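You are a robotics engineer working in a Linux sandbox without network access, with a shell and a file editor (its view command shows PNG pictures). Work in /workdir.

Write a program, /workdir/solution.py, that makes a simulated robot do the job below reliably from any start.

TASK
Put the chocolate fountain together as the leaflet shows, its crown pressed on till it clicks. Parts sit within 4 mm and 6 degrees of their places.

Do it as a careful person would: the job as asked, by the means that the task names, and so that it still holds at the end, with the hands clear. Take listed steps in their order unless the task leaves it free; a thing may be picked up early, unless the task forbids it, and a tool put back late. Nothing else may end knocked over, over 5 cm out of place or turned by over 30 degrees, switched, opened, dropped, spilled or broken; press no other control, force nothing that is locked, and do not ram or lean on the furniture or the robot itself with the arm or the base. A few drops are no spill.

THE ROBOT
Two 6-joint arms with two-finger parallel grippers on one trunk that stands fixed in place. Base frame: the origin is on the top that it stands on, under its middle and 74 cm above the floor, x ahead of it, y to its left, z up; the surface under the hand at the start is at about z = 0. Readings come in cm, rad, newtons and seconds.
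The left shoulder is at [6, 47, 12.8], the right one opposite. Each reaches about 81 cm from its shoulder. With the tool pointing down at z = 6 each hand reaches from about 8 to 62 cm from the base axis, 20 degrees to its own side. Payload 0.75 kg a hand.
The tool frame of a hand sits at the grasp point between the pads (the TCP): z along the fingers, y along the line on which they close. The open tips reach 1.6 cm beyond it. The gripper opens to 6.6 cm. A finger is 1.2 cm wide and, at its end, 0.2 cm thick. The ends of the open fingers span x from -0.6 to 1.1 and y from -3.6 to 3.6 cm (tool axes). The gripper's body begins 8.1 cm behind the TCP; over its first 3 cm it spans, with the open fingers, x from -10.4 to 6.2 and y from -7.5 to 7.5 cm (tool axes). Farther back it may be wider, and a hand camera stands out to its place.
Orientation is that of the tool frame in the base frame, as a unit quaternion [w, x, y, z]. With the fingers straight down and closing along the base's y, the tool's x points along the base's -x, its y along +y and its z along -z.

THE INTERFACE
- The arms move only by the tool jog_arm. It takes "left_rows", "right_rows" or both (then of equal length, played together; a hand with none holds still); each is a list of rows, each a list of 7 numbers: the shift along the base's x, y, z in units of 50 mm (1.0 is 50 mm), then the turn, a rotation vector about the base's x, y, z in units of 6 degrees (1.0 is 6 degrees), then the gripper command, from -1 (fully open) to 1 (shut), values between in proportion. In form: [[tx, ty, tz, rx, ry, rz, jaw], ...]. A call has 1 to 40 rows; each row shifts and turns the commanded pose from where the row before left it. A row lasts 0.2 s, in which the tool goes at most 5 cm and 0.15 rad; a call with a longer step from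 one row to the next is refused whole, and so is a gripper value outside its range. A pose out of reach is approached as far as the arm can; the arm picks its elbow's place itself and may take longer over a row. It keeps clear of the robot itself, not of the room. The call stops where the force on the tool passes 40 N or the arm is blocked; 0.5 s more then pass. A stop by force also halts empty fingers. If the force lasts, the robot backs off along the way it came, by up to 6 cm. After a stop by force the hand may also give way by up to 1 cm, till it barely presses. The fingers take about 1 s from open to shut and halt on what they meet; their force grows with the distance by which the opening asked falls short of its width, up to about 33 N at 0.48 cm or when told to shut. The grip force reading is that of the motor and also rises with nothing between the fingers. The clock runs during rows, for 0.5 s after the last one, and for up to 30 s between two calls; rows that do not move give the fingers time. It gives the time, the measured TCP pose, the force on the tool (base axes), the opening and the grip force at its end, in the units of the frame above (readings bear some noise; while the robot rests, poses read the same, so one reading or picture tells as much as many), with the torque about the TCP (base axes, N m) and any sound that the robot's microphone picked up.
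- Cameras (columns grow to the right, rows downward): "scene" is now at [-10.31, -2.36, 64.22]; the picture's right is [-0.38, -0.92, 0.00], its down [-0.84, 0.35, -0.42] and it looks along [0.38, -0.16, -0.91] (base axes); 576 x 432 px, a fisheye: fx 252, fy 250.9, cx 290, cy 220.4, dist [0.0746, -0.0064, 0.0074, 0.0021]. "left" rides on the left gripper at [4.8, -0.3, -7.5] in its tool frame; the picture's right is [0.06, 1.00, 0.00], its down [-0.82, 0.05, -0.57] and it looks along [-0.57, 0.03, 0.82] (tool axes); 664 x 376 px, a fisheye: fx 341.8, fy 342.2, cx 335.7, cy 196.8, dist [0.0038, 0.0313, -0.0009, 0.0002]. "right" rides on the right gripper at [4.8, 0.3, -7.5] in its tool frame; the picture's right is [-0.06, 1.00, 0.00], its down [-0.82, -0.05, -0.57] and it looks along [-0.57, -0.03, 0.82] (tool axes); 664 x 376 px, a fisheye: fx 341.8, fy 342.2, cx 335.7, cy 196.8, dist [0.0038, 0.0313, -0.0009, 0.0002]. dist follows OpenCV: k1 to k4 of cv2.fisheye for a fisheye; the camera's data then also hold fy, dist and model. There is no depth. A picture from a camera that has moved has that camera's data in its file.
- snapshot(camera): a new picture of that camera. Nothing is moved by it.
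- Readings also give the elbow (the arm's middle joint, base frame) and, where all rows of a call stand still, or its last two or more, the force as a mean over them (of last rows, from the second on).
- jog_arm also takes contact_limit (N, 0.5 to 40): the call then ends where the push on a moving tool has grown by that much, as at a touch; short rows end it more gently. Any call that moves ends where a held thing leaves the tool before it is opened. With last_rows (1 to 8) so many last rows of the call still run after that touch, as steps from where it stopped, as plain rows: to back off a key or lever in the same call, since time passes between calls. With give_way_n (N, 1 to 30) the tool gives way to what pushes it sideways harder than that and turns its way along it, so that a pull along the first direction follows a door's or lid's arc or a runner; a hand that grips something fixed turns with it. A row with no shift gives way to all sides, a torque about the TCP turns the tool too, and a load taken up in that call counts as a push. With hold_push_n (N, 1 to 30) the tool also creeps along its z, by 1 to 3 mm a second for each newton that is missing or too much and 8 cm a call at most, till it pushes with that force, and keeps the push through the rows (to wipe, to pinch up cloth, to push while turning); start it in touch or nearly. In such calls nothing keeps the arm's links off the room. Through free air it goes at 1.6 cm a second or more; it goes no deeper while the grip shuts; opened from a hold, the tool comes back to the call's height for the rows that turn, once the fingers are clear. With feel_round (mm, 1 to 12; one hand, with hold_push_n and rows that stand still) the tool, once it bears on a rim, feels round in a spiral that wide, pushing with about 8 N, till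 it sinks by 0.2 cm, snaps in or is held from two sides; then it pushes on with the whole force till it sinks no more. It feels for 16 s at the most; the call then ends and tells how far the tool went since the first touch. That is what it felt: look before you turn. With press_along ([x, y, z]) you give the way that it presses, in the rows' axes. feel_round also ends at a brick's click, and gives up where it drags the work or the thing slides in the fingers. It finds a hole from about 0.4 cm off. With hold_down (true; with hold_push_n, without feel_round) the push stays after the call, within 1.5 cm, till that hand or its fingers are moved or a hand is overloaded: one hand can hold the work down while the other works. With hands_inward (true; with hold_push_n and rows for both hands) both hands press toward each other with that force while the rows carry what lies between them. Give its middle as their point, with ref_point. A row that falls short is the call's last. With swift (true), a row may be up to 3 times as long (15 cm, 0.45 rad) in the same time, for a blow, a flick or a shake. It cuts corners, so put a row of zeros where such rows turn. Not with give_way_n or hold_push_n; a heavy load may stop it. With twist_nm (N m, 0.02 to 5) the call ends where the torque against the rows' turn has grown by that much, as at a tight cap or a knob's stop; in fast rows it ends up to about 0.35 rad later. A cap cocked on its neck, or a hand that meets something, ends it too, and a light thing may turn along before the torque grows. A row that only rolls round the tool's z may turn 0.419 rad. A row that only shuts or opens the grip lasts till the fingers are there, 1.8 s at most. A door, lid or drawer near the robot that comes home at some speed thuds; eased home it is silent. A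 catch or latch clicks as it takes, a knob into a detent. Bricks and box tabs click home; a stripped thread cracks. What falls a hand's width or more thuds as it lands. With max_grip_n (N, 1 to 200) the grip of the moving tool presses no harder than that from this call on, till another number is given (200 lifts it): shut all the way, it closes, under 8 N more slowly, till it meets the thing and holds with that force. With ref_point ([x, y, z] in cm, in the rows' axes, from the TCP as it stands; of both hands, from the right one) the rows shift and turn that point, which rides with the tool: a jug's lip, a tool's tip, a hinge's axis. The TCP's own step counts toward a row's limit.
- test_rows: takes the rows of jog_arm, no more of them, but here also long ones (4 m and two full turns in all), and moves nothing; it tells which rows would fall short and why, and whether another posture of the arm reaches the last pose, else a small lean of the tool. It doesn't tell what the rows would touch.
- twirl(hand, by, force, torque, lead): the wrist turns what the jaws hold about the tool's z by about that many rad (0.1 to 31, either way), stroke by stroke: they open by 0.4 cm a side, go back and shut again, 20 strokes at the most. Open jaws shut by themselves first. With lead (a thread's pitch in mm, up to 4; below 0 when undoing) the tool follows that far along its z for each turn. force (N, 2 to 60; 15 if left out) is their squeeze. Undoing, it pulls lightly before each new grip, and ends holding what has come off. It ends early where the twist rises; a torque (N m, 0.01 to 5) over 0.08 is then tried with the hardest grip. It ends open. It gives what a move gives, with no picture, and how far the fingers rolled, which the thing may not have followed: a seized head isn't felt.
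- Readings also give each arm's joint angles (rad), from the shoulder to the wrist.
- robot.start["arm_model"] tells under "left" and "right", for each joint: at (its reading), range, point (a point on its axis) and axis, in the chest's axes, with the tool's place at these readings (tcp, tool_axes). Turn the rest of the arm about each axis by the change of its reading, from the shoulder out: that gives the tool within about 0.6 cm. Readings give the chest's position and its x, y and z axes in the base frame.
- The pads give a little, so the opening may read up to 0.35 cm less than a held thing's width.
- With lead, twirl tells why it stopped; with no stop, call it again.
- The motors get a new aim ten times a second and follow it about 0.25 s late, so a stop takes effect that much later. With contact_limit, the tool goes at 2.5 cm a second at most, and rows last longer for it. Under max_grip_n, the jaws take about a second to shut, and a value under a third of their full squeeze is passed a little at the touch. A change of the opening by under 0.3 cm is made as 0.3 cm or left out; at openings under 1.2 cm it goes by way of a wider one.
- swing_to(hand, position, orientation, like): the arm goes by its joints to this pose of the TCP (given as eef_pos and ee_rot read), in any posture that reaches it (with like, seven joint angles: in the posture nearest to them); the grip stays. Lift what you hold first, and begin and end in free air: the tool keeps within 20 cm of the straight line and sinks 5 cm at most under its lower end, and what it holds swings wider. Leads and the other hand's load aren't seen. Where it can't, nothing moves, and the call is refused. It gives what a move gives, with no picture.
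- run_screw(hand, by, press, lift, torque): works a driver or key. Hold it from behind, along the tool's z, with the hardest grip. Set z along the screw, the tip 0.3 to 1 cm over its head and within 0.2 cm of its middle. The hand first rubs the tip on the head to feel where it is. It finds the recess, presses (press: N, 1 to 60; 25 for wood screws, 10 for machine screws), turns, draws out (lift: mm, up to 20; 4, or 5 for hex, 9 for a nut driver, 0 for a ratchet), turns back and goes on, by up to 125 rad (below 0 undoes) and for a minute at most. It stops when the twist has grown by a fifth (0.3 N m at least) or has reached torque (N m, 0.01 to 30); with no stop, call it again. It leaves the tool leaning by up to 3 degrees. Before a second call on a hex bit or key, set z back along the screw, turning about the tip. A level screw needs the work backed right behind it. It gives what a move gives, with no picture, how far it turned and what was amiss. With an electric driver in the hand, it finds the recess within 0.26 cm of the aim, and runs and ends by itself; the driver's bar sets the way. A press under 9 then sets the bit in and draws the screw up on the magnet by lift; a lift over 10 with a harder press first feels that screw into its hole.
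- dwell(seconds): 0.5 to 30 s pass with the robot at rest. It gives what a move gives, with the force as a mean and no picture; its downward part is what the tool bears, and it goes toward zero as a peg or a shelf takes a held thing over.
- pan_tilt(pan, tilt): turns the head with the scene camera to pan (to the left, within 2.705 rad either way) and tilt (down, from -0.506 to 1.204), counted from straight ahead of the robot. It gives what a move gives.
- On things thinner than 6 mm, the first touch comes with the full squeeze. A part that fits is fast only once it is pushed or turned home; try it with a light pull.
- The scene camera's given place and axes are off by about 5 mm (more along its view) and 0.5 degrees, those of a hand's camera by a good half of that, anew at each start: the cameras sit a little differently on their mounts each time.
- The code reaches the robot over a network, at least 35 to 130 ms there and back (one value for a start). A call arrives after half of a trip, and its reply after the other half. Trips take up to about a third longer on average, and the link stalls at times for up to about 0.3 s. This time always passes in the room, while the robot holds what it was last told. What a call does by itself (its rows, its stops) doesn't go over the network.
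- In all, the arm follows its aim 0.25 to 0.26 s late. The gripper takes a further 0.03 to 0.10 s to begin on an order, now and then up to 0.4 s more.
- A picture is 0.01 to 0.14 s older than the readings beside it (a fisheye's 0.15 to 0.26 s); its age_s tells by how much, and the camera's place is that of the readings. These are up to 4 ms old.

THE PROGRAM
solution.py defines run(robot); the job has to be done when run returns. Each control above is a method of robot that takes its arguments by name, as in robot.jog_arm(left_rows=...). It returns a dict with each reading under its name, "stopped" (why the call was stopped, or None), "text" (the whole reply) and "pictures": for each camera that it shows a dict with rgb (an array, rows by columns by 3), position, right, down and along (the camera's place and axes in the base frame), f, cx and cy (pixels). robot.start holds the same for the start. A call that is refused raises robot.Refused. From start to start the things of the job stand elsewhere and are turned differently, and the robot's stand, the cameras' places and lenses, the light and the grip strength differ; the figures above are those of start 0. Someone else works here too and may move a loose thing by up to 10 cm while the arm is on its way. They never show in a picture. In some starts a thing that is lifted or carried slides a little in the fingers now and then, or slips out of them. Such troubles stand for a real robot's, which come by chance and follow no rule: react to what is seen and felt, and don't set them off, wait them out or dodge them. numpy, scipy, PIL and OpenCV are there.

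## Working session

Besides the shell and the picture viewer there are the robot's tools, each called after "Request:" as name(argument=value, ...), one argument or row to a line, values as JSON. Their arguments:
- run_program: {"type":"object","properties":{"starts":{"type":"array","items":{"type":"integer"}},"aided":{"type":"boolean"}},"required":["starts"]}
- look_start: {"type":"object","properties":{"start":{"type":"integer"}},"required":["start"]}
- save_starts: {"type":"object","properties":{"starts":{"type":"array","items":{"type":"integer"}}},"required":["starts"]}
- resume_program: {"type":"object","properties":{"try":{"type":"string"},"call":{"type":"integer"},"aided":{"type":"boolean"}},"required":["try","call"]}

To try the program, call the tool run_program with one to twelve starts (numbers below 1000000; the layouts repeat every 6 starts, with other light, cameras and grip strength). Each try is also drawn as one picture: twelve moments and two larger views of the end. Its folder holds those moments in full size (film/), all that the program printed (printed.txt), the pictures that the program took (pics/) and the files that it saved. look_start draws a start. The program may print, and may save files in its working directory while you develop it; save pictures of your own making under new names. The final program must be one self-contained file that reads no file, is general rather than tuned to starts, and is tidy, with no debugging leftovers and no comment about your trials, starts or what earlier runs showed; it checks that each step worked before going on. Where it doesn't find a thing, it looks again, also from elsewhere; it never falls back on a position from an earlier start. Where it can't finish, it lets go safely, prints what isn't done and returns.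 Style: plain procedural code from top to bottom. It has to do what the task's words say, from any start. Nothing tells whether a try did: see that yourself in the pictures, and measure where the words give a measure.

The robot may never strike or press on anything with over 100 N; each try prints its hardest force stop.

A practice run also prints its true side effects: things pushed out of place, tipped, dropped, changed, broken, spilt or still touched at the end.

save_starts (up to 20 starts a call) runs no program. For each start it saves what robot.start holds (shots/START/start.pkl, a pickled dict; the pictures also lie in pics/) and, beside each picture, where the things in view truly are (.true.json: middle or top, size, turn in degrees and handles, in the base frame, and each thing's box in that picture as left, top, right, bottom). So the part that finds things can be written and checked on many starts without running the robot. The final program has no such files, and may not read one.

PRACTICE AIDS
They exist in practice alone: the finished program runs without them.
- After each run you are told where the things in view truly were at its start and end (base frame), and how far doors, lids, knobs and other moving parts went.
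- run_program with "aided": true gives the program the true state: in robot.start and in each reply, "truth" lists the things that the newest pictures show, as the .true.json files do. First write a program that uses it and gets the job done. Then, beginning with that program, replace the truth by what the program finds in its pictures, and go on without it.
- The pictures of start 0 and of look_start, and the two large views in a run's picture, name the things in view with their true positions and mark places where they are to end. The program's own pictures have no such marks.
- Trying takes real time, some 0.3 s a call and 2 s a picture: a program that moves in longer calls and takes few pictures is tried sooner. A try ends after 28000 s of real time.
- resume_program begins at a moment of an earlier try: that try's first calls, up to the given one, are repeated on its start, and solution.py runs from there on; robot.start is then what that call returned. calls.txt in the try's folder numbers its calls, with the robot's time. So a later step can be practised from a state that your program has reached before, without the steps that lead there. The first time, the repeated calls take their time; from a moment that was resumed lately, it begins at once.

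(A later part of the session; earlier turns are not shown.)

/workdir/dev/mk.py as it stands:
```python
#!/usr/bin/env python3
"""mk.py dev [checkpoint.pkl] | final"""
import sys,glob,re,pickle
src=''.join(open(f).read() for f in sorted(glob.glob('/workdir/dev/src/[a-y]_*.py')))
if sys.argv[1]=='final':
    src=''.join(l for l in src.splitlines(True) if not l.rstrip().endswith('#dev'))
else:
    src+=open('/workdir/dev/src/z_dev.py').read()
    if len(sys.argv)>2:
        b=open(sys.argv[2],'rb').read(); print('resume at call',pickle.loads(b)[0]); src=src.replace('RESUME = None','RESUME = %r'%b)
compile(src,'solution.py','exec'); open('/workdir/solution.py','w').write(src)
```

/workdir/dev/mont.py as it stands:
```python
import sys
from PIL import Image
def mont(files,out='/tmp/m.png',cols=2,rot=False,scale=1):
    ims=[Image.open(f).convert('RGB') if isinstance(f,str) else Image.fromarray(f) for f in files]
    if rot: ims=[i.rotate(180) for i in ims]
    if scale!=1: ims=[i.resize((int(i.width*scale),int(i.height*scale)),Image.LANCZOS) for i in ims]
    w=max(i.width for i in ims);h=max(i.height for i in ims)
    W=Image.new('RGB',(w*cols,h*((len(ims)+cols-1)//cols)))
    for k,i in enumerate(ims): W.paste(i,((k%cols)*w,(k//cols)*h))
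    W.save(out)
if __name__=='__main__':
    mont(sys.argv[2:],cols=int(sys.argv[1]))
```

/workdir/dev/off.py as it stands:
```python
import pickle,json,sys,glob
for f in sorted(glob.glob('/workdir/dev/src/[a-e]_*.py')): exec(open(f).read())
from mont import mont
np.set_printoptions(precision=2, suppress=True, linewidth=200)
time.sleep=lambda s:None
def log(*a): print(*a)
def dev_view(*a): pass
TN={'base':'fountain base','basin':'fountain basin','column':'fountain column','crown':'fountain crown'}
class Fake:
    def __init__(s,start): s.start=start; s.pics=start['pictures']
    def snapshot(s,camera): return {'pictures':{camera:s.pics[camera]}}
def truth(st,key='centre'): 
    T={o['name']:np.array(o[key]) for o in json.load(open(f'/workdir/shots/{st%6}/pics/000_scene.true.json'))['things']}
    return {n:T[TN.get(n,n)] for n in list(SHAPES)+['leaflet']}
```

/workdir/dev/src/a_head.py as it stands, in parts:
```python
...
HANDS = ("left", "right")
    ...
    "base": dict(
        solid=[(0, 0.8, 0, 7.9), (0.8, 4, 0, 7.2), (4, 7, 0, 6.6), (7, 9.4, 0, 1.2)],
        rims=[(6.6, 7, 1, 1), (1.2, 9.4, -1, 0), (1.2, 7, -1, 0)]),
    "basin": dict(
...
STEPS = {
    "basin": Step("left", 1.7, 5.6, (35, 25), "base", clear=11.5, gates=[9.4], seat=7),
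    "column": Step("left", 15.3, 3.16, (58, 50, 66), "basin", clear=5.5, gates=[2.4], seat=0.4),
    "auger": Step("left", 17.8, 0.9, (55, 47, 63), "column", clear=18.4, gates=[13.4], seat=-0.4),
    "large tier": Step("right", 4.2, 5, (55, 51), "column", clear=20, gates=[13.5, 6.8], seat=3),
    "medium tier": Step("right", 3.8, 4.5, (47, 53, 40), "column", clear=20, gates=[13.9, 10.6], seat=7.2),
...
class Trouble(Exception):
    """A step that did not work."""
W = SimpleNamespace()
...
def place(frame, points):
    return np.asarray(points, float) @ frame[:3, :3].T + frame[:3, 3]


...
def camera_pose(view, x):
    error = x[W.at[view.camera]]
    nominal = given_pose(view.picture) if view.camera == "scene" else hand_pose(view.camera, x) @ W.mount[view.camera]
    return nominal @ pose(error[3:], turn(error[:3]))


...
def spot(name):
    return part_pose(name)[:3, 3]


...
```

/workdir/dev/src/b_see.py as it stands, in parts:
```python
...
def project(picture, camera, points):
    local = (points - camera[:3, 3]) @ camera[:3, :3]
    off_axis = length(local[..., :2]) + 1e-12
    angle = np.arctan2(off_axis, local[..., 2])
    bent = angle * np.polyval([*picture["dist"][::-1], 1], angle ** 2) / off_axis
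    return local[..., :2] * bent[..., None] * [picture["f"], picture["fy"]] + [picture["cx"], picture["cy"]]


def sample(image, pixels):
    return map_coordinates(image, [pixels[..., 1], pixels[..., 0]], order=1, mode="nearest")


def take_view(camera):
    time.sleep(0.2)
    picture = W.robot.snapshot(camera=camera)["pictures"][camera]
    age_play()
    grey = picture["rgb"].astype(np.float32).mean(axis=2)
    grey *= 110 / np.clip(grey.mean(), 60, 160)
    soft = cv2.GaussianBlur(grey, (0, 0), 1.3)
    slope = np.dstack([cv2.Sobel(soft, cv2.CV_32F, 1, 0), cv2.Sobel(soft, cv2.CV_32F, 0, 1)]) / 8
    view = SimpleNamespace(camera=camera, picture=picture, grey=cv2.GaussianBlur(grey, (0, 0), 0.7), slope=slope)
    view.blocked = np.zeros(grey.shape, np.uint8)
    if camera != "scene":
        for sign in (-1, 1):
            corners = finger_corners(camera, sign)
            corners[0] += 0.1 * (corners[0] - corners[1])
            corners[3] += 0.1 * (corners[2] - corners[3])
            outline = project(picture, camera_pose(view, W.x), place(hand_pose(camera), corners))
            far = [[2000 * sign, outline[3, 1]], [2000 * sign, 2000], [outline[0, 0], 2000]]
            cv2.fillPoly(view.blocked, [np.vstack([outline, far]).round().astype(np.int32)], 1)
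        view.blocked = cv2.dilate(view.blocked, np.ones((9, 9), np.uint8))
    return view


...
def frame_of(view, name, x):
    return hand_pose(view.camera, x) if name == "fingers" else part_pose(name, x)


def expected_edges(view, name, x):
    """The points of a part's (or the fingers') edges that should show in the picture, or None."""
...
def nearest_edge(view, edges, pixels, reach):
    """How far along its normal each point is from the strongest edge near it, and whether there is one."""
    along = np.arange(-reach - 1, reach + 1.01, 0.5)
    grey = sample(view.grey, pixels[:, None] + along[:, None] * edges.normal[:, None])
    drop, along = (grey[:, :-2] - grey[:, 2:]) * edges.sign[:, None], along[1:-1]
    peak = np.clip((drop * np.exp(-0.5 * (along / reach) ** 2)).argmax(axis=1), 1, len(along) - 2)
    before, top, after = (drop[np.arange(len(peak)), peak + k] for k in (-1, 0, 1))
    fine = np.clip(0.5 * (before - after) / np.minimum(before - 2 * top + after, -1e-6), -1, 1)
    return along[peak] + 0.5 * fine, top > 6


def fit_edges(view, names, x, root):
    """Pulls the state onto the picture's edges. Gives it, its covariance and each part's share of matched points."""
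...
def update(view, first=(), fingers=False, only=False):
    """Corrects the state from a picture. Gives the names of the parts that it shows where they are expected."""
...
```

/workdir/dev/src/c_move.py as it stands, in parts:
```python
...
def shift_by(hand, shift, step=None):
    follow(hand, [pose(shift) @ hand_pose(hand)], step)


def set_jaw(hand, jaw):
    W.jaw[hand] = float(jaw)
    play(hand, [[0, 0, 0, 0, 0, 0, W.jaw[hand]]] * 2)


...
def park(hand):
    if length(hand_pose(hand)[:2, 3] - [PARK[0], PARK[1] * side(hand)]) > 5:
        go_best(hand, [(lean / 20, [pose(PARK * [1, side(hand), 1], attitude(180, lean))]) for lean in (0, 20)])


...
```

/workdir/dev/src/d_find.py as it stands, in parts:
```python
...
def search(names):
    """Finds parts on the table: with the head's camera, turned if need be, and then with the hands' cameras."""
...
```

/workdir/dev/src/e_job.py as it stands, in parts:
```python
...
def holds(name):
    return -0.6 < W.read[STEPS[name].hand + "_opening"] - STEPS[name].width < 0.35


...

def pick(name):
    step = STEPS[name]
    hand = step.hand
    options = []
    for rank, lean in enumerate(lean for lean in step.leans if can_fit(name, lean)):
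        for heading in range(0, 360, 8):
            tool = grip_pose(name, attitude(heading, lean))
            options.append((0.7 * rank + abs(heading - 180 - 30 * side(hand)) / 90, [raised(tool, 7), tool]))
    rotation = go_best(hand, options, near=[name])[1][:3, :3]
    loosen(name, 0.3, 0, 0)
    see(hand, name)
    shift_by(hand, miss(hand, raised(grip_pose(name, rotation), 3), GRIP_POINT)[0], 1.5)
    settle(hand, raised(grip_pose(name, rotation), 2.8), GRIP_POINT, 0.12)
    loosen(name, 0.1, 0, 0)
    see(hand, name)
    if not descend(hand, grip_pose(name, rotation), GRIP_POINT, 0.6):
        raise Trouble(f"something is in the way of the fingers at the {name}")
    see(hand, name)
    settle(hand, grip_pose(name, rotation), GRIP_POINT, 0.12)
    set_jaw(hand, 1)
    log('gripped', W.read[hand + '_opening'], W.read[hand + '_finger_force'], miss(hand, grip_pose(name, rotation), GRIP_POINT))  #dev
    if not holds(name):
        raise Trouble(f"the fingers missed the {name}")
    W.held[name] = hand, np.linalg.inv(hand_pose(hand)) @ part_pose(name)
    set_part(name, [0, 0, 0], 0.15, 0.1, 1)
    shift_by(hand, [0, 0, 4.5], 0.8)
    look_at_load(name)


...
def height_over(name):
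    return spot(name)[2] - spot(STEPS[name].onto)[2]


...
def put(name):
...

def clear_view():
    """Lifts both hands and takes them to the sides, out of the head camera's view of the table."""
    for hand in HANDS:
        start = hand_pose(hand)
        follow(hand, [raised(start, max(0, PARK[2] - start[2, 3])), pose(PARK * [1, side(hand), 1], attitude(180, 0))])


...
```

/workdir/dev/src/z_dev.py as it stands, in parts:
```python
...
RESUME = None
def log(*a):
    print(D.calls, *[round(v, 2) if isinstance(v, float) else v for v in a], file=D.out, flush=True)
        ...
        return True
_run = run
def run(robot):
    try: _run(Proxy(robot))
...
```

```bash
cd /workdir/runs/008_start0; ls | head -60 | tr '\n' ' '; cut -c1-230 log.txt | head -70; tail -5 calls.txt | cut -c1-200
```

```text
calls.txt check_basin.pkl film film.png log.txt pics printed.txt solution.py v0004.jpg v0004.pkl v0007.jpg v0007.pkl v0010.jpg v0010.pkl v0013.jpg v0013.pkl v0016.jpg v0016.pkl v0019.jpg v0019.pkl v0024.jpg v0024.pkl v0027.jpg v0027.pkl v0030.jpg v0030.pkl v0033.jpg v0033.pkl v0036.jpg v0036.pkl v0039.jpg v0039.pkl v0045.jpg v0045.pkl v0053.jpg v0053.pkl v0056.jpg v0056.pkl v0061.jpg v0061.pkl v0062.jpg v0062.pkl v0063.jpg v0063.pkl 4 look scene [] 
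4 look scene ['base'] base d=[ 0.11  0.79 -0.  ] tilt 0.0/0 
4 found base [18.41  1.89 -0.  ] score 0.99
4 look scene ['basin'] basin d=[0.13 0.79 0.  ] tilt 0.1/0 
4 found basin [ 4.73 25.69  0.  ] score 0.89
4 look scene ['large'] large d=[-0.15  1.45  0.  ] tilt 0.0/0 
4 found large tier [ 24.25 -29.55   0.  ] score 0.94
4 look scene ['mediu'] mediu d=[0.02 1.1  0.  ] tilt 0.0/0 
4 found medium tier [ 10.02 -15.     0.  ] score 1.02
4 look scene ['small'] small d=[0.04 1.45 0.  ] tilt 0.0/0 
4 found small tier [  7.84 -31.05   0.  ] score 0.84
4 look scene ['colum'] colum d=[-0.41  0.7   0.  ] tilt 0.1/0 
4 found column [34.89 12.81  0.  ] score 0.71
4 look scene ['crown'] crown d=[-0.06  1.04 -0.05] tilt 0.0/0 
4 found crown [ 23.04 -16.96  -0.  ] score 0.85
4 found auger [33.   30.75  0.6 ] score 1.00
4 leaflet 0.94 [ 45.  -15.5] -5.0
5 go right [17.    4.6  30.93] heading 135 lean 30 room 12.8 slack 0.09 keys 2 top 33 way room 12.8
7 look right ['finge', 'base', 'basin', 'auger', 'crown'] base d=[-0.15  0.69 -0.  ] tilt 0.0/0 
8 go right [20.87 -3.75 22.06] heading 110 lean 55 room 12.0 slack 0.34 keys 2 top 31 way room 12.0
10 look right ['finge', 'base', 'basin', 'colum', 'mediu'] base d=[-0.11  0.67 -0.  ] tilt 0.1/0 
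11 go right [  7.59 -14.71  24.96] heading 180 lean 30 room 10.2 slack 0.05 keys 2 top 25 way room 10.2
13 look right ['mediu', 'base', 'basin', 'large', 'crown'] mediu d=[-0.22  0.57  0.  ] tilt 0.0/0 
14 go right [ 23.98 -29.67  23.08] heading 160 lean 35 room 2.9 slack 0.30 keys 2 top 25 way room 2.9
16 look right ['large', 'base', 'mediu', 'small', 'crown'] large d=[-0.22  0.47 -0.  ] tilt 0.0/0 
17 go right [16.65  2.93 20.98] heading 155 lean 30 room 10.6 slack 0.11 keys 2 top 24 way room 3.6
19 look right ['base', 'basin', 'mediu', 'crown'] base d=[-0.18  0.5   0.01] tilt 0.1/0 
20 go right [ 24. -50.  33.] heading 180 lean 0 room 20.1 slack 0.22 keys 2 top 33 way room 9.9
22 go left [16.81 -0.96 30.97] heading 225 lean 30 room 12.6 slack 0.14 keys 2 top 33 way room 12.6
24 look left ['finge', 'base', 'basin', 'colum', 'large', 'mediu', 'crown'] base d=[-0.02  0.43  0.  ] tilt 0.1/0 
25 go left [20.98  7.13 22.08] heading 250 lean 55 room 8.5 slack 0.37 keys 2 top 31 way room 8.5
27 look left ['finge', 'base', 'mediu', 'crown'] base d=[-0.19  0.38  0.01] tilt 0.1/0 
28 go left [29.33 11.79 24.29] heading 180 lean 20 room 6.3 slack 0.25 keys 2 top 24 way room 6.3
30 look left ['colum', 'base', 'crown'] colum d=[-0.35  0.44  0.  ] tilt 0.1/0 
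31 go left [ 7.16 25.71 22.88] heading 200 lean 45 room 11.8 slack 0.39 keys 2 top 25 way room 6.4
33 look left ['basin', 'mediu'] basin d=[-0.42  0.17 -0.  ] tilt 0.1/0 
34 go left [16.51  0.08 21.01] heading 205 lean 30 room 10.5 slack 0.10 keys 2 top 23 way room 9.7
36 look left ['base', 'basin', 'large', 'mediu', 'crown'] base d=[-0.39  0.18  0.01] tilt 0.2/0 
36 ===== basin t=46
37 go left [ 4.55 25.24  9.05] heading 208 lean 35 room 3.6 slack 0.17 keys 2 top 21 way room 5.5
39 look left ['basin'] basin d=[-0.55 -0.05 -0.01] tilt 0.0/0 
45 look left ['basin'] basin d=[-0.55 -0.04 -0.01] tilt 0.0/0 
45    down [ 0.03 -0.02 -2.72] [-0.45 -0.12  0.05] owed 0.00 F [-1.7, 1.7, 0.1]
46    down [-0.11  0.28 -2.46] [ 0.03  0.05 -0.33] owed 0.34 F [0.6, 0.9, 1.7]
47    down [-0.07  0.24 -2.12] [0.18 0.19 0.14] owed 0.25 F [-0.2, -0.9, 2.2]
48    down [-0.03  0.07 -1.49] [ 0.22  0.32 -0.16] owed 0.19 F [0.6, -0.4, 1.5]
49    down [-0.03  0.02 -0.95] [ 0.12  0.4  -0.14] owed 0.21 F [-0.1, -0.1, 1.5]
50    down [ 0.05  0.01 -0.38] [0.38 0.15 0.15] owed 0.22 F [0.0, -0.6, 2.4]
51    down [ 0.02  0.06 -0.14] [0.37 0.2  0.1 ] owed 0.24 F [1.2, -0.1, 2.4]
52    down [ 0.1  -0.04  0.  ] [0.33 0.1  0.21] owed 0.22 F [0.5, 0.7, 6.0]
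53 look left ['basin'] basin d=[-0.57 -0.04 -0.01] tilt 0.0/0 
54 gripped 5.47 32.8 (array([ 0.06, -0.11,  0.07]), array([ 0.,  0., -0.]))
56 look left ['basin'] basin d=[-0.56  0.06 -0.09] tilt 1.1/1 
57 go left [18.22  1.68 14.99] heading 240 lean 35 room 3.9 slack 0.15 keys 4 top 15 way room 3.6
61 look left ['basin'] basin d=[-0.32  0.2   0.13] tilt 0.4/0 base d=[-0.33  0.13  0.01] tilt 0.2/0 MISSING ['base']
62 look left ['basin'] basin d=[-0.32  0.2   0.13] tilt 0.4/0 base d=[-0.33  0.13  0.01] tilt 0.2/0 MISSING ['base']
63 look left ['basin'] basin d=[-0.32  0.2   0.13] tilt 0.4/0 base d=[-0.33  0.13  0.01] tilt 0.2/0 MISSING ['base']
63 Traceback (most recent call last):
  File "solution.py", line 1092, in run
    try: _run(Proxy(robot))
         ~~~~^^^^^^^^^^^^^^
  File "solution.py", line 1035, in run
    put(name)
    ~~~^^^^^^
  File "solution.py", line 987, in put
    look_at_load(name, step.onto)
    ~~~~~~~~~~~~^^^^^^^^^^^^^^^^^
  File "solution.py", line 916, in look_at_load
    see(STEPS[name].hand, name, *others)
    ~~~^^^^^^^^^^^^^^^^^^^^^^^^^^^^^^^^^
59 73.8 s jog_arm
60 74.8 s jog_arm
61 75.1 s snapshot
62 75.6 s snapshot
63 76.2 s snapshot
```

```bash
cd /workdir/runs/008_start0; python3 ../../dev/mont.py 1 v0053.jpg v0061.jpg
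```

```text
(no output)
```

View /tmp/m.png

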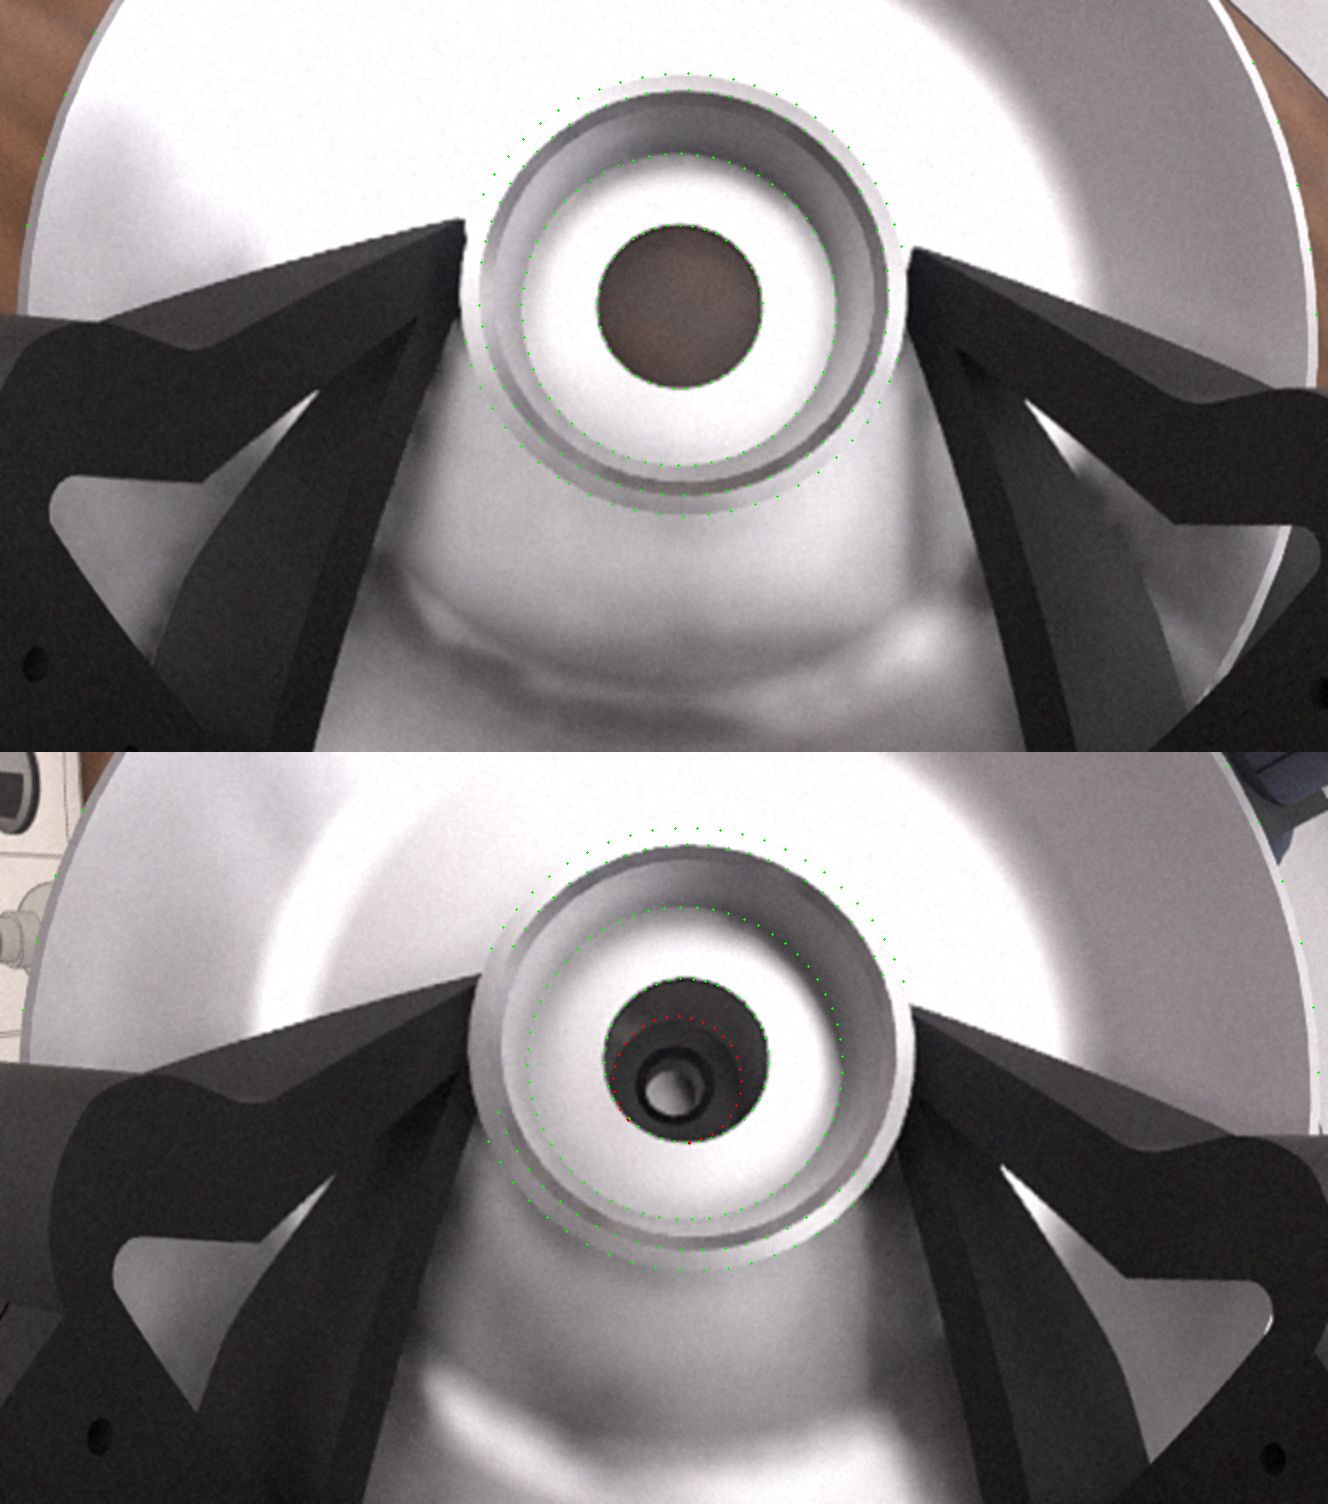

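```bash
cd /workdir/dev; cat >> off.py <<'EOF'
def load(run,n):
    d=pickle.load(open(f'/workdir/runs/{run}/v{n:04d}.pkl','rb'))
    d['picture']['rgb']=cv2.imdecode(d['picture']['rgb'],1)
    vars(W).clear(); vars(W).update(d['state']); W.robot=Fake({'pictures':{d['camera']:d['picture']}})
    x,c=W.x.copy(),W.cov.copy(); v=take_view(d['camera']); W.x,W.cov=x,c
    return v,d
def overlay(v,names,centre=None,half=100,z=4,gam=1):
    im=(255*(v.picture['rgb']/255)**gam).astype(np.uint8); C=camera_pose(v,W.x)
    if centre is None: centre=[332,188]
    centre=np.array(centre,float)
    if len(centre)==3: centre=project(v.picture,C,centre)
    M=np.array([[z,0,-z*(centre[0]-half)],[0,z,-z*(centre[1]-half)]],float)
    big=cv2.warpAffine(im,M,(int(2*half*z),int(2*half*z)),flags=cv2.INTER_CUBIC)
    for n in names:
        e=expected_edges(v,n,W.x)
        if e is None: continue
        for p in project(v.picture,C,place(frame_of(v,n,W.x),e.points))[::2]:
            cv2.circle(big,tuple((M@[*p,1]).round().astype(int).tolist()),1,(0,255,0) if n==names[0] else (255,0,0),-1)
    return big
def shares(v,names):
    root=np.linalg.cholesky(W.cov+1e-12*np.eye(len(W.x))); return {k:round(s,2) for k,s in fit_edges(v,names,W.x,root)[2].items()}
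EOF
python3 - <<'EOF'
a=open('src/a_head.py').read()
a=a.replace("(1.2, 9.4, -1, 0), (1.2, 7, -1, 0)]","(1.2, 9.4, -1, 0), (1.2, 7, -1, 0), (0.75, 9.4, -1, 0), (0.55, 9.2, 1, 0)]").replace("(7, 9.4, 0, 1.2)]","(7, 9.4, 0.75, 1.2)]")
open('src/a_head.py','w').write(a)
b=open('src/b_see.py').read()
b=b.replace('''    slope = np.dstack([cv2.Sobel(soft, cv2.CV_32F, 1, 0), cv2.Sobel(soft, cv2.CV_32F, 0, 1)]) / 8
    view = SimpleNamespace(camera=camera, picture=picture, grey=cv2.GaussianBlur(grey, (0, 0), 0.7), slope=slope)''','''    gain = np.clip(100 / (soft + 10), 1, 3)
    slope = np.dstack([cv2.Sobel(soft, cv2.CV_32F, *way) * gain / 8 for way in ((1, 0), (0, 1))])
    view = SimpleNamespace(camera=camera, picture=picture, grey=cv2.GaussianBlur(grey, (0, 0), 0.7), slope=slope, gain=gain)''')
b=b.replace("0.5 * fine, top > 6","0.5 * fine, top * sample(view.gain, pixels) > 6")
open('src/b_see.py','w').write(b)
EOF
cat > t5.py <<'EOF'
exec(open('off.py').read())
ims=[]
for n in (61,36):
    v,d=load('008_start0',n); print(update(v,d['first']),shares(v,['base','basin']), spot('base')-spot('basin'))
    ims.append(overlay(v,['base'],spot('base')+[0,0,9.4],45,6,.5))
mont(ims)
EOF
python3 t5.py
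```

```text
['basin', 'base'] {'base': np.float64(0.82), 'basin': np.float64(0.8)} [  0.19   0.09 -11.59]
['base', 'basin', 'large tier', 'medium tier', 'crown'] {'base': np.float64(0.98), 'basin': np.float64(0.97)} [ 13.85 -23.71   0.01]
```

View /tmp/m.png

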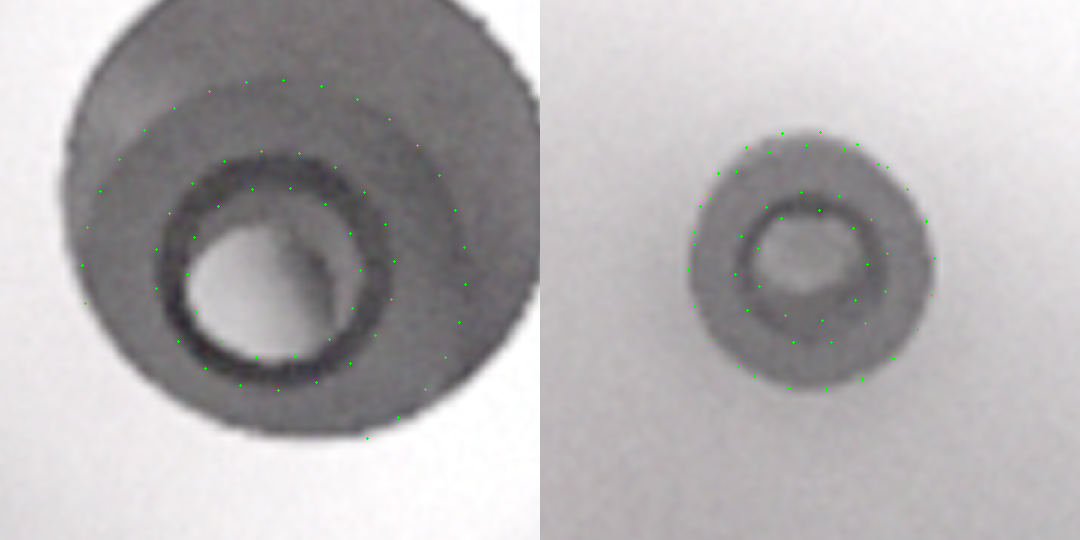

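```bash
cd /workdir/dev; ./mk.py dev ../runs/008_start0/check_basin.pkl
```

```text
resume at call 36
```

Request:
resume_program(
  try="008_start0",
  call=36,
  aided=true,
)

```text
start 0: the program ran to its end; ended at 47 s after 0 calls; force stops 0; side effects: none; picture: runs/009_start0/film.png
truly, at the start (base frame, cm): fountain base middle [18.3, 1.1, 4.7], turned -94.0 degrees; fountain basin middle [4.6, 24.9, 1.7], turned -102.0 degrees; fountain column middle [35.3, 12.1, 8.3], turned -75.0 degrees; auger middle [32.6, 29.9, 9.8], turned -91.0 degrees; large tier middle [24.4, -31.0, 2.3], turned -91.0 degrees; medium tier middle [10.0, -16.1, 2.1], turned -85.0 degrees; small tier middle [7.8, -32.5, 1.9], turned -119.0 degrees; fountain crown middle [23.1, -18.0, 1.4], turned -88.0 degrees; leaflet middle [45.3, -17.4, 13.3], turned -96.0 degrees; auger holder middle [32.6, 29.9, 1.4], turned -92.0 degrees
truly, at the end (base frame, cm): fountain base middle [18.3, 1.1, 4.7], turned -94.0 degrees; fountain basin middle [4.6, 24.9, 1.7], turned -102.0 degrees; fountain column middle [35.3, 12.1, 8.3], turned -75.0 degrees; auger middle [32.6, 29.9, 9.8], turned -91.0 degrees; large tier middle [24.4, -31.0, 2.3], turned -91.0 degrees; medium tier middle [10.0, -16.1, 2.1], turned -85.0 degrees; small tier middle [7.8, -32.5, 1.9], turned -119.0 degrees; fountain crown middle [23.1, -18.0, 1.4], turned -88.0 degrees; leaflet middle [45.3, -17.4, 13.3], turned -96.0 degrees; auger holder middle [32.6, 29.9, 1.4], turned -92.0 degrees; taper candle middle [19.9, -84.0, 7.0], turned -90.0 degrees; taper candle middle [14.1, -84.0, 7.0], turned -90.0 degrees
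Traceback (most recent call last):
  File "solution.py", line 1093, in run
    try: _run(Proxy(robot))
         ~~~~^^^^^^^^^^^^^^
  File "solution.py", line 1023, in run
    begin(robot)
    ~~~~~^^^^^^^
  File "solution.py", line 196, in begin
    W.mount = {hand: np.linalg.inv(read_pose(hand)) @ given_pose(robot.start["pictures"][hand]) for hand in HANDS}
                                                                 ~~~~~~~~~~~~~~~~~~~~~~~^^^^^^
KeyError: 'right'
```

```bash
cd /workdir/dev; python3 - <<'EOF'
z=open('src/z_dev.py').read()
z=z.replace('''_run = run
''','''_begin = begin
def begin(robot):
    if not RESUME: return _begin(robot)
    W.robot = robot; W.read = robot.start
_run = run
''')
open('src/z_dev.py','w').write(z)
EOF
./mk.py dev ../runs/008_start0/check_basin.pkl
```

```text
resume at call 36
```

Request:
resume_program(
  try="008_start0",
  call=36,
  aided=true,
)

```text
start 0: the program ran to its end; ended at 71 s after 22 calls; force stops 0; side effects: none; picture: runs/010_start0/film.png
truly, at the start (base frame, cm): fountain base middle [18.3, 1.1, 4.7], turned -94.0 degrees; fountain basin middle [4.6, 24.9, 1.7], turned -102.0 degrees; fountain column middle [35.3, 12.1, 8.3], turned -75.0 degrees; auger middle [32.6, 29.9, 9.8], turned -91.0 degrees; large tier middle [24.4, -31.0, 2.3], turned -91.0 degrees; medium tier middle [10.0, -16.1, 2.1], turned -85.0 degrees; small tier middle [7.8, -32.5, 1.9], turned -119.0 degrees; fountain crown middle [23.1, -18.0, 1.4], turned -88.0 degrees; leaflet middle [45.3, -17.4, 13.3], turned -96.0 degrees; auger holder middle [32.6, 29.9, 1.4], turned -92.0 degrees
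truly, at the end (base frame, cm): fountain base middle [18.3, 1.1, 4.7], turned -94.0 degrees; fountain basin middle [7.6, 20.7, 1.7], turned -94.0 degrees; fountain column middle [35.3, 12.1, 8.3], turned -75.0 degrees; auger middle [32.6, 29.9, 9.8], turned -91.0 degrees; large tier middle [24.4, -31.0, 2.3], turned -91.0 degrees; medium tier middle [10.0, -16.1, 2.1], turned -85.0 degrees; small tier middle [7.8, -32.5, 1.9], turned -119.0 degrees; fountain crown middle [23.1, -18.0, 1.4], turned -88.0 degrees; auger holder middle [32.6, 29.9, 1.4], turned -92.0 degrees; taper candle middle [19.9, -84.0, 7.0], turned -90.0 degrees; taper candle middle [14.1, -84.0, 7.0], turned -90.0 degrees
le "solution.py", line 632, in go_best
    follow(hand, keys[1:])
    ~~~~~~^^^^^^^^^^^^^^^^
  File "solution.py", line 601, in follow
    play(hand, rows_along(hand, spread_out([hand_pose(hand), *keys], step or (2.5 if loaded else 4))))
    ~~~~^^^^^^^^^^^^^^^^^^^^^^^^^^^^^^^^^^^^^^^^^^^^^^^^^^^^^^^^^^^^^^^^^^^^^^^^^^^^^^^^^^^^^^^^^^^^^^
  File "solution.py", line 596, in play
    raise Trouble(f"the {hand} arm was stopped: {reply['stopped']}")
<run_path>.Trouble: the left arm was stopped: stopped in row 10 (left hand): the held thing left the tool; the commanded pose is now the measured one
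```

```bash
cd /workdir/runs/010_start0; cut -c1-230 log.txt | grep -v '^ ' | head -24; tail -8 calls.txt | cut -c1-200; diff <(sed -n 36,58p calls.txt) <(sed -n 36,58p ../008_start0/calls.txt) | head -20
```

```text
36 ===== basin t=47
37 go left [ 4.55 25.24  9.05] heading 208 lean 35 room 3.6 slack 0.17 keys 2 top 21 way room 5.5
39 look left ['basin'] basin d=[-0.53 -0.11 -0.01] tilt 0.0/0 
45 look left ['basin'] basin d=[-0.54 -0.05 -0.01] tilt 0.0/0 
45    down [ 0.02 -0.02 -2.61] [-0.26  0.15 -0.06] owed 0.00 F [0.4, 1.1, -0.3]
46    down [-0.12  0.3  -2.36] [ 0.05  0.52 -0.63] owed 0.35 F [1.1, -0.3, 2.5]
47    down [ 0.08  0.15 -1.99] [0.17 0.06 0.5 ] owed 0.23 F [-0.1, -0.3, 1.3]
48    down [ 0.02  0.12 -1.42] [0.22 0.08 0.47] owed 0.23 F [-0.2, -0.9, 2.3]
49    down [ 0.06  0.07 -0.89] [-0.26 -0.23  0.17] owed 0.26 F [-0.4, -0.8, 2.1]
50    down [-0.03  0.02 -0.28] [-0.21 -0.09 -0.12] owed 0.21 F [-0.5, -1.6, 2.0]
51    down [-0.01 -0.04 -0.11] [-0.22 -0.06 -0.51] owed 0.24 F [0.4, 0.1, 2.0]
52    down [ 0.02 -0.    0.03] [ 0.09 -0.04 -0.05] owed 0.21 F [1.2, 1.8, 6.3]
53 look left ['basin'] basin d=[-0.56 -0.05 -0.01] tilt 0.1/0 
54 gripped 5.49 32.8 (array([ 0.02, -0.04,  0.07]), array([ 0., -0., -0.]))
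56 look left ['basin'] basin d=[-0.51 -0.02 -0.14] tilt 1.1/1 
57 go left [18.25  1.7  14.99] heading 240 lean 35 room 3.9 slack 0.15 keys 4 top 15 way room 3.6
58   !! jog_arm stopped in row 10 (left hand): the held thing left the tool; the commanded pose is now the measured one ['heard: thud', 'stopped in row 10 (left hand): the held thing left the tool; the commanded pose is now the me
58 Traceback (most recent call last):
<run_path>.Trouble: the left arm was stopped: stopped in row 10 (left hand): the held thing left the tool; the commanded pose is now the measured one

58 end t=71
51 62.1 s jog_arm
52 63.1 s jog_arm
53 63.5 s snapshot
54 65.3 s jog_arm
55 67.3 s jog_arm
56 67.6 s snapshot
57 68.2 s test_rows
58 71.4 s jog_arm
2,23c2,23
< 37 46.9 s test_rows
< 38 49.3 s jog_arm
< 39 49.6 s snapshot
< 40 51.4 s jog_arm
< 41 52.5 s jog_arm
< 42 53.5 s jog_arm
< 43 54.5 s jog_arm
< 44 55.5 s jog_arm
< 45 55.8 s snapshot
< 46 57.0 s jog_arm
< 47 58.0 s jog_arm
< 48 59.0 s jog_arm
< 49 60.1 s jog_arm
< 50 61.1 s jog_arm
< 51 62.1 s jog_arm
< 52 63.1 s jog_arm
< 53 63.5 s snapshot
< 54 65.3 s jog_arm
< 55 67.3 s jog_arm
```

View /workdir/runs/010_start0/film.png

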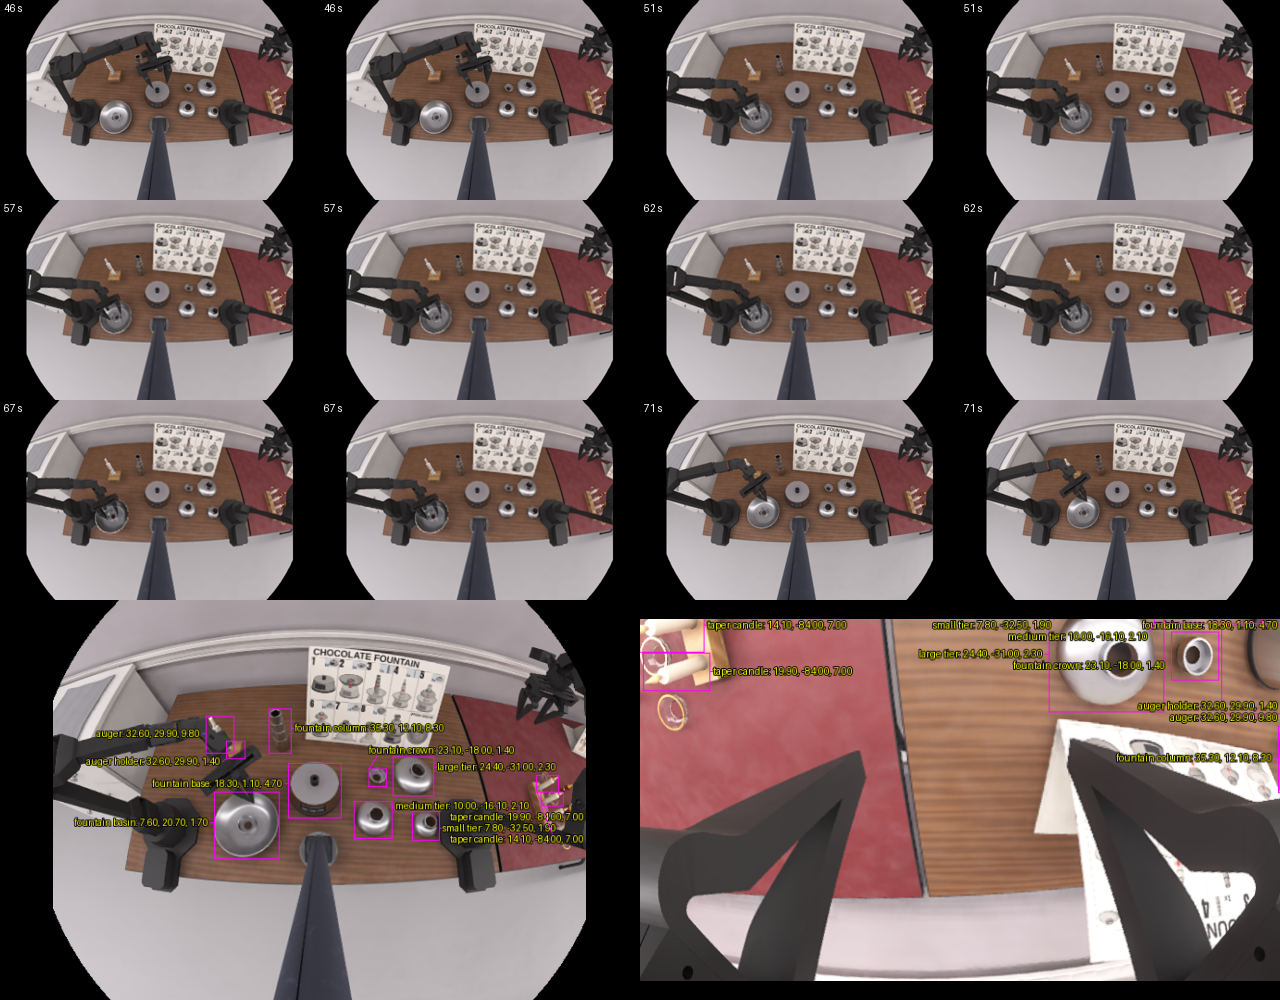

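```bash
cd /workdir/dev; python3 - <<'EOF'
e=open('src/e_job.py').read()
e=e.replace('''        pick(name)
        put(name)
    park("right")''','''        fit(name)
    park("right")''')
e=e.replace('''def clear_view():''','''def recover(name):
    hand = STEPS[name].hand
    if name in W.held and holds(name):
        shift_by(hand, [0, 0, max(0.5, STEPS[name].clear + 1 - height_over(name))], 1)
        return
    W.held.pop(name, None)
    W.known.discard(name)
    set_jaw(hand, -1)
    shift_by(hand, [0, 0, 6], 1.5)
    for hand in HANDS:
        park(hand)
    search([name])


def fit(name):
    for _ in range(3):
        try:
            if name not in W.held:
                pick(name)
            return put(name)
        except Trouble as trouble:
            print(f"{name}: {trouble}")
            log('TROUBLE', trouble)  #dev
            recover(name)
    raise Trouble(f"the {name} could not be fitted")


def clear_view():''')
open('src/e_job.py','w').write(e)
EOF
./mk.py dev ../runs/008_start0/check_basin.pkl
```

```text
resume at call 36
```

Request:
resume_program(
  try="008_start0",
  call=36,
  aided=true,
)

```text
start 0: the program ran to its end; ended at 267 s after 198 calls; force stops 0; side effects: none; picture: runs/011_start0/film.png
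truly, at the start (base frame, cm): fountain base middle [18.3, 1.1, 4.7], turned -94.0 degrees; fountain basin middle [4.6, 24.9, 1.7], turned -102.0 degrees; fountain column middle [35.3, 12.1, 8.3], turned -75.0 degrees; auger middle [32.6, 29.9, 9.8], turned -91.0 degrees; large tier middle [24.4, -31.0, 2.3], turned -91.0 degrees; medium tier middle [10.0, -16.1, 2.1], turned -85.0 degrees; small tier middle [7.8, -32.5, 1.9], turned -119.0 degrees; fountain crown middle [23.1, -18.0, 1.4], turned -88.0 degrees; leaflet middle [45.3, -17.4, 13.3], turned -96.0 degrees; auger holder middle [32.6, 29.9, 1.4], turned -92.0 degrees
truly, at the end (base frame, cm): fountain base middle [18.3, 1.1, 4.7], turned -94.0 degrees; fountain basin middle [18.3, 1.2, 8.7], turned -69.0 degrees; fountain column middle [18.2, 1.2, 15.7], turned -63.0 degrees; auger middle [32.6, 29.9, 9.8], turned -91.0 degrees; large tier middle [24.4, -31.0, 2.3], turned -91.0 degrees; medium tier middle [10.0, -16.1, 2.1], turned -85.0 degrees; small tier middle [7.8, -32.5, 1.9], turned -119.0 degrees; fountain crown middle [23.1, -18.0, 1.4], turned -88.0 degrees; auger holder middle [32.6, 29.9, 1.4], turned -92.0 degrees; taper candle middle [19.9, -84.0, 7.0], turned -90.0 degrees; taper candle middle [14.1, -84.0, 7.0], turned -90.0 degrees
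basin: the left arm was stopped: stopped in row 7 (left hand): the held thing left the tool; the commanded pose is now the measured one
auger: the auger is not where it should be
auger: the fingers missed the auger
auger: the auger is not where it should be
Traceback (most recent call last):
  File "solution.py", line 1123, in run
    try: _run(Proxy(robot))
         ~~~~^^^^^^^^^^^^^^
  File "solution.py", line 1062, in run
    fit(name)
    ~~~^^^^^^
  File "solution.py", line 1039, in fit
    raise Trouble(f"the {name} could not be fitted")
<run_path>.Trouble: the auger could not be fitted
```

```bash
cd /workdir/runs/011_start0; cut -c1-190 log.txt | grep -v '^ ' | awk '!/ down /  || ($1>90 && $1<112) || ($1>140 && $1<165)' | sed -e "s/'//g" | head -120
```

```text
36 ===== basin t=47
37 go left [ 4.55 25.24  9.05] heading 208 lean 35 room 3.6 slack 0.17 keys 2 top 21 way room 5.5
39 look left [basin] basin d=[-0.53 -0.11 -0.01] tilt 0.0/0 
45 look left [basin] basin d=[-0.54 -0.05 -0.01] tilt 0.0/0 
53 look left [basin] basin d=[-0.56 -0.05 -0.01] tilt 0.1/0 
54 gripped 5.49 32.8 (array([ 0.02, -0.04,  0.07]), array([ 0., -0., -0.]))
55   !! jog_arm stopped in row 7 (left hand): the held thing left the tool; the commanded pose is now the measured one [stopped in row 7 (left hand): the held thing left the tool; the comma
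55 TROUBLE the left arm was stopped: stopped in row 7 (left hand): the held thing left the tool; the commanded pose is now the measured one
58 go left [24. 50. 33.] heading 180 lean 0 room 21.4 slack 0.23 keys 2 top 33 way room 6.3
61 look scene [base, colum, large, mediu, small, crown] 
61 look scene [basin] basin d=[-0.43  0.03  0.  ] tilt 0.2/0 
61 found basin [ 3.87 25.63  0.  ] score 0.87
62 go left [ 4.35 25.89  9.05] heading 208 lean 35 room 3.6 slack 0.18 keys 2 top 33 way room 5.0
64 look left [basin] basin d=[-0.49 -0.14 -0.01] tilt 0.2/0 
68 look left [basin] basin d=[-0.51 -0.12 -0.01] tilt 0.2/0 
75 look left [basin] basin d=[-0.5  -0.11 -0.01] tilt 0.2/0 
80 gripped 5.47 32.7 (array([-0.02, -0.1 ,  0.06]), array([-0.,  0.,  0.]))
82 look left [basin] basin d=[-0.52 -0.06 -0.15] tilt 0.5/0 
83 go left [18.31  1.74 14.99] heading 240 lean 35 room 3.9 slack 0.15 keys 4 top 15 way room 3.6
91 look left [basin, base] basin d=[-0.35  0.05  0.16] tilt 0.3/0 base d=[-0.26  0.11  0.01] tilt 0.1/0 
92    down [-0.03  0.02 -0.98] [-0.03  0.07  0.13] owed 0.00 F [-1.5, 3.0, -2.1]
93    down [-0.24  0.25 -0.59] [ 0.22  0.31 -0.39] owed 0.40 F [0.1, -0.5, 0.1]
94    down [-0.06  0.02 -0.18] [-0.09  0.23  0.12] owed 0.22 F [0.2, 1.4, -0.8]
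95    down [-0.06  0.01 -0.16] [-0.09  0.23  0.12] owed 0.32 F [-0.5, 1.2, -0.9]
96    down [-0.08  0.01 -0.06] [0.07 0.21 0.08] owed 0.32 F [0.4, -1.0, -1.3]
97    down [-0.05 -0.03  0.12] [-0.08  0.22  0.02] owed 0.25 F [1.3, -0.4, -0.5]
98 look left [basin, base] basin d=[-0.35  0.09 -0.15] tilt 0.5/0 base d=[-0.26  0.19  0.01] tilt 0.2/0 
106    down [ 0.01 -0.01 -1.51] [0.06 0.09 0.25] owed 0.00 F [-0.2, -3.0, -2.4]
107    down [ 0.05 -0.02 -1.33] [0.18 0.18 0.27] owed 0.13 F [1.9, -3.2, -1.9]
108    down [ 0.01  0.01 -1.28] [0.52 0.4  0.34] owed 0.36 F [2.0, -3.1, -1.7]
109    down [-0.01  0.06 -1.26] [0.77 0.43 0.27] owed 0.58 F [0.7, -0.1, -2.3]
110    down [-0.    0.06 -1.24] [0.75 0.38 0.12] owed 0.78 F [-1.5, 0.7, -1.5]
111    down [ 0.02 -0.04 -0.87] [0.18 0.1  0.4 ] owed 0.59 F [-1.0, 1.5, -1.0]
118 lowered 6.98
121 look left [basin] basin d=[-0.29  0.1  -0.09] tilt 0.3/0 
121 placed 6.89 [-0.04  0.03  6.89] 0.34
121 ===== column t=140
122 go left [35.44 12.69 22.41] heading 224 lean 58 room 3.0 slack 0.45 keys 4 top 22 way room 3.6
124 look left [colum, basin, crown] colum d=[-0.43  0.2   0.01] tilt 0.3/0 
128 look left [colum, basin, crown] colum d=[-0.4   0.18  0.01] tilt 0.3/0 
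136 look left [colum, basin] colum d=[-0.39  0.21  0.  ] tilt 0.3/0 
137 gripped 3.1 33.0 (array([0.13, 0.01, 0.15]), array([-0.,  0.,  0.]))
139 look left [colum, basin, crown] colum d=[-0.39  0.19 -0.06] tilt 1.1/1 
140 go left [18.2   1.65 29.26] heading 240 lean 58 room 10.3 slack 0.27 keys 4 top 29 way room 2.8
146 look left [colum, basin, base, large, small] colum d=[-0.37  0.02 -0.17] tilt 0.7/1 basin d=[-0.32 -0.01 -0.01] tilt 0.3/0 
154    down [-0.09  0.   -1.99] [ 0.07  0.29 -0.03] owed 0.00 F [1.0, -0.1, -0.6]
155    down [ 0.11 -0.07 -1.28] [-0.04  0.08 -0.04] owed 0.09 F [1.4, -0.6, 0.5]
156    down [ 0.04 -0.02 -0.59] [ 0.06  0.18 -0.46] owed 0.19 F [0.0, 0.8, 0.4]
157    down [-0.01  0.03 -0.09] [ 0.1   0.25 -0.42] owed 0.13 F [0.2, 0.6, 0.1]
158    down [0.19 0.02 0.12] [ 0.08 -0.    0.41] owed 0.05 F [-1.3, 1.1, 0.1]
159 look left [colum, basin, large, small, crown] colum d=[-0.26  0.04 -0.14] tilt 0.4/1 basin d=[-0.31 -0.02 -0.  ] tilt 0.2/0 
163    down [ 0.01 -0.02 -1.33] [-0.06 -0.16 -0.08] owed 0.00 F [-1.6, 5.1, -3.2]
164    down [-0.09  0.21 -1.39] [ 0.25 -0.21 -0.4 ] owed 0.35 F [-0.5, 0.4, -1.0]
174 lowered 0.76
177 look left [colum, basin, large, mediu, small] colum d=[-0.37 -0.09 -0.15] tilt 0.9/0 
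177 placed 0.26 [-0.04 -0.23  7.25] 0.87
177 ===== auger t=202
178 go left [34.2  31.98 25.54] heading 240 lean 55 room 6.4 slack 0.34 keys 2 top 29 way room 4.1
180 look left [auger, basin] auger d=[ 2.75  1.61 -0.  ] tilt 0.7/0 
184 look left [] auger d=[ 2.75  1.61 -0.  ] tilt 0.7/0 MISSING [auger]
185 look left [] auger d=[ 2.75  1.61 -0.  ] tilt 0.7/0 MISSING [auger]
186 look left [] auger d=[ 2.75  1.61 -0.  ] tilt 0.7/0 MISSING [auger]
186 TROUBLE the auger is not where it should be
189 go left [24. 50. 33.] heading 180 lean 0 room 21.4 slack 0.23 keys 2 top 33 way room 21.2
192 look scene [basin, large, mediu, small, crown] 
192 found auger [33.  30.5  0.6] score 0.98
193 go left [33.32 31.05 25.54] heading 240 lean 55 room 6.4 slack 0.36 keys 2 top 34 way room 6.2
195 look left [auger, basin] auger d=[ 2.51  3.67 -0.  ] tilt 0.6/0 
199 look left [auger] auger d=[ 2.45  3.7  -0.  ] tilt 0.7/0 
207 look left [auger] auger d=[ 2.43  3.76 -0.  ] tilt 0.8/0 
213 gripped 0.0 23.5 (array([-0.02, -0.13, -0.08]), array([ 0.,  0., -0.]))
213 TROUBLE the fingers missed the auger
216 go left [24. 50. 33.] heading 180 lean 0 room 21.4 slack 0.23 keys 2 top 33 way room 20.2
219 look scene [basin, large, mediu, small, crown] 
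219 found auger [32.25 30.    0.6 ] score 0.99
220 go left [32.57 30.55 25.54] heading 240 lean 55 room 6.4 slack 0.37 keys 2 top 34 way room 6.2
222 look left [auger, basin] auger d=[-1.13  0.46  0.  ] tilt 0.2/0 
226 look left [] auger d=[-1.13  0.46  0.  ] tilt 0.2/0 MISSING [auger]
227 look left [] auger d=[-1.13  0.46  0.  ] tilt 0.2/0 MISSING [auger]
228 look left [] auger d=[-1.13  0.46  0.  ] tilt 0.2/0 MISSING [auger]
228 TROUBLE the auger is not where it should be
231 go left [24. 50. 33.] heading 180 lean 0 room 21.4 slack 0.23 keys 2 top 33 way room 20.4
234 look scene [basin, large, mediu, small, crown] 
234 found auger [32.5  30.25  0.6 ] score 0.98
234 Traceback (most recent call last):
<run_path>.Trouble: the auger could not be fitted

234 end t=267
```

```bash
cd /workdir/runs/011_start0; python3 -c "
import sys; sys.path.insert(0,'/workdir/dev')
from mont import mont
mont(['v0180.jpg','v0222.jpg','v0139.jpg','v0159.jpg'],cols=2,scale=.7)"
```

```text
(no output)
```

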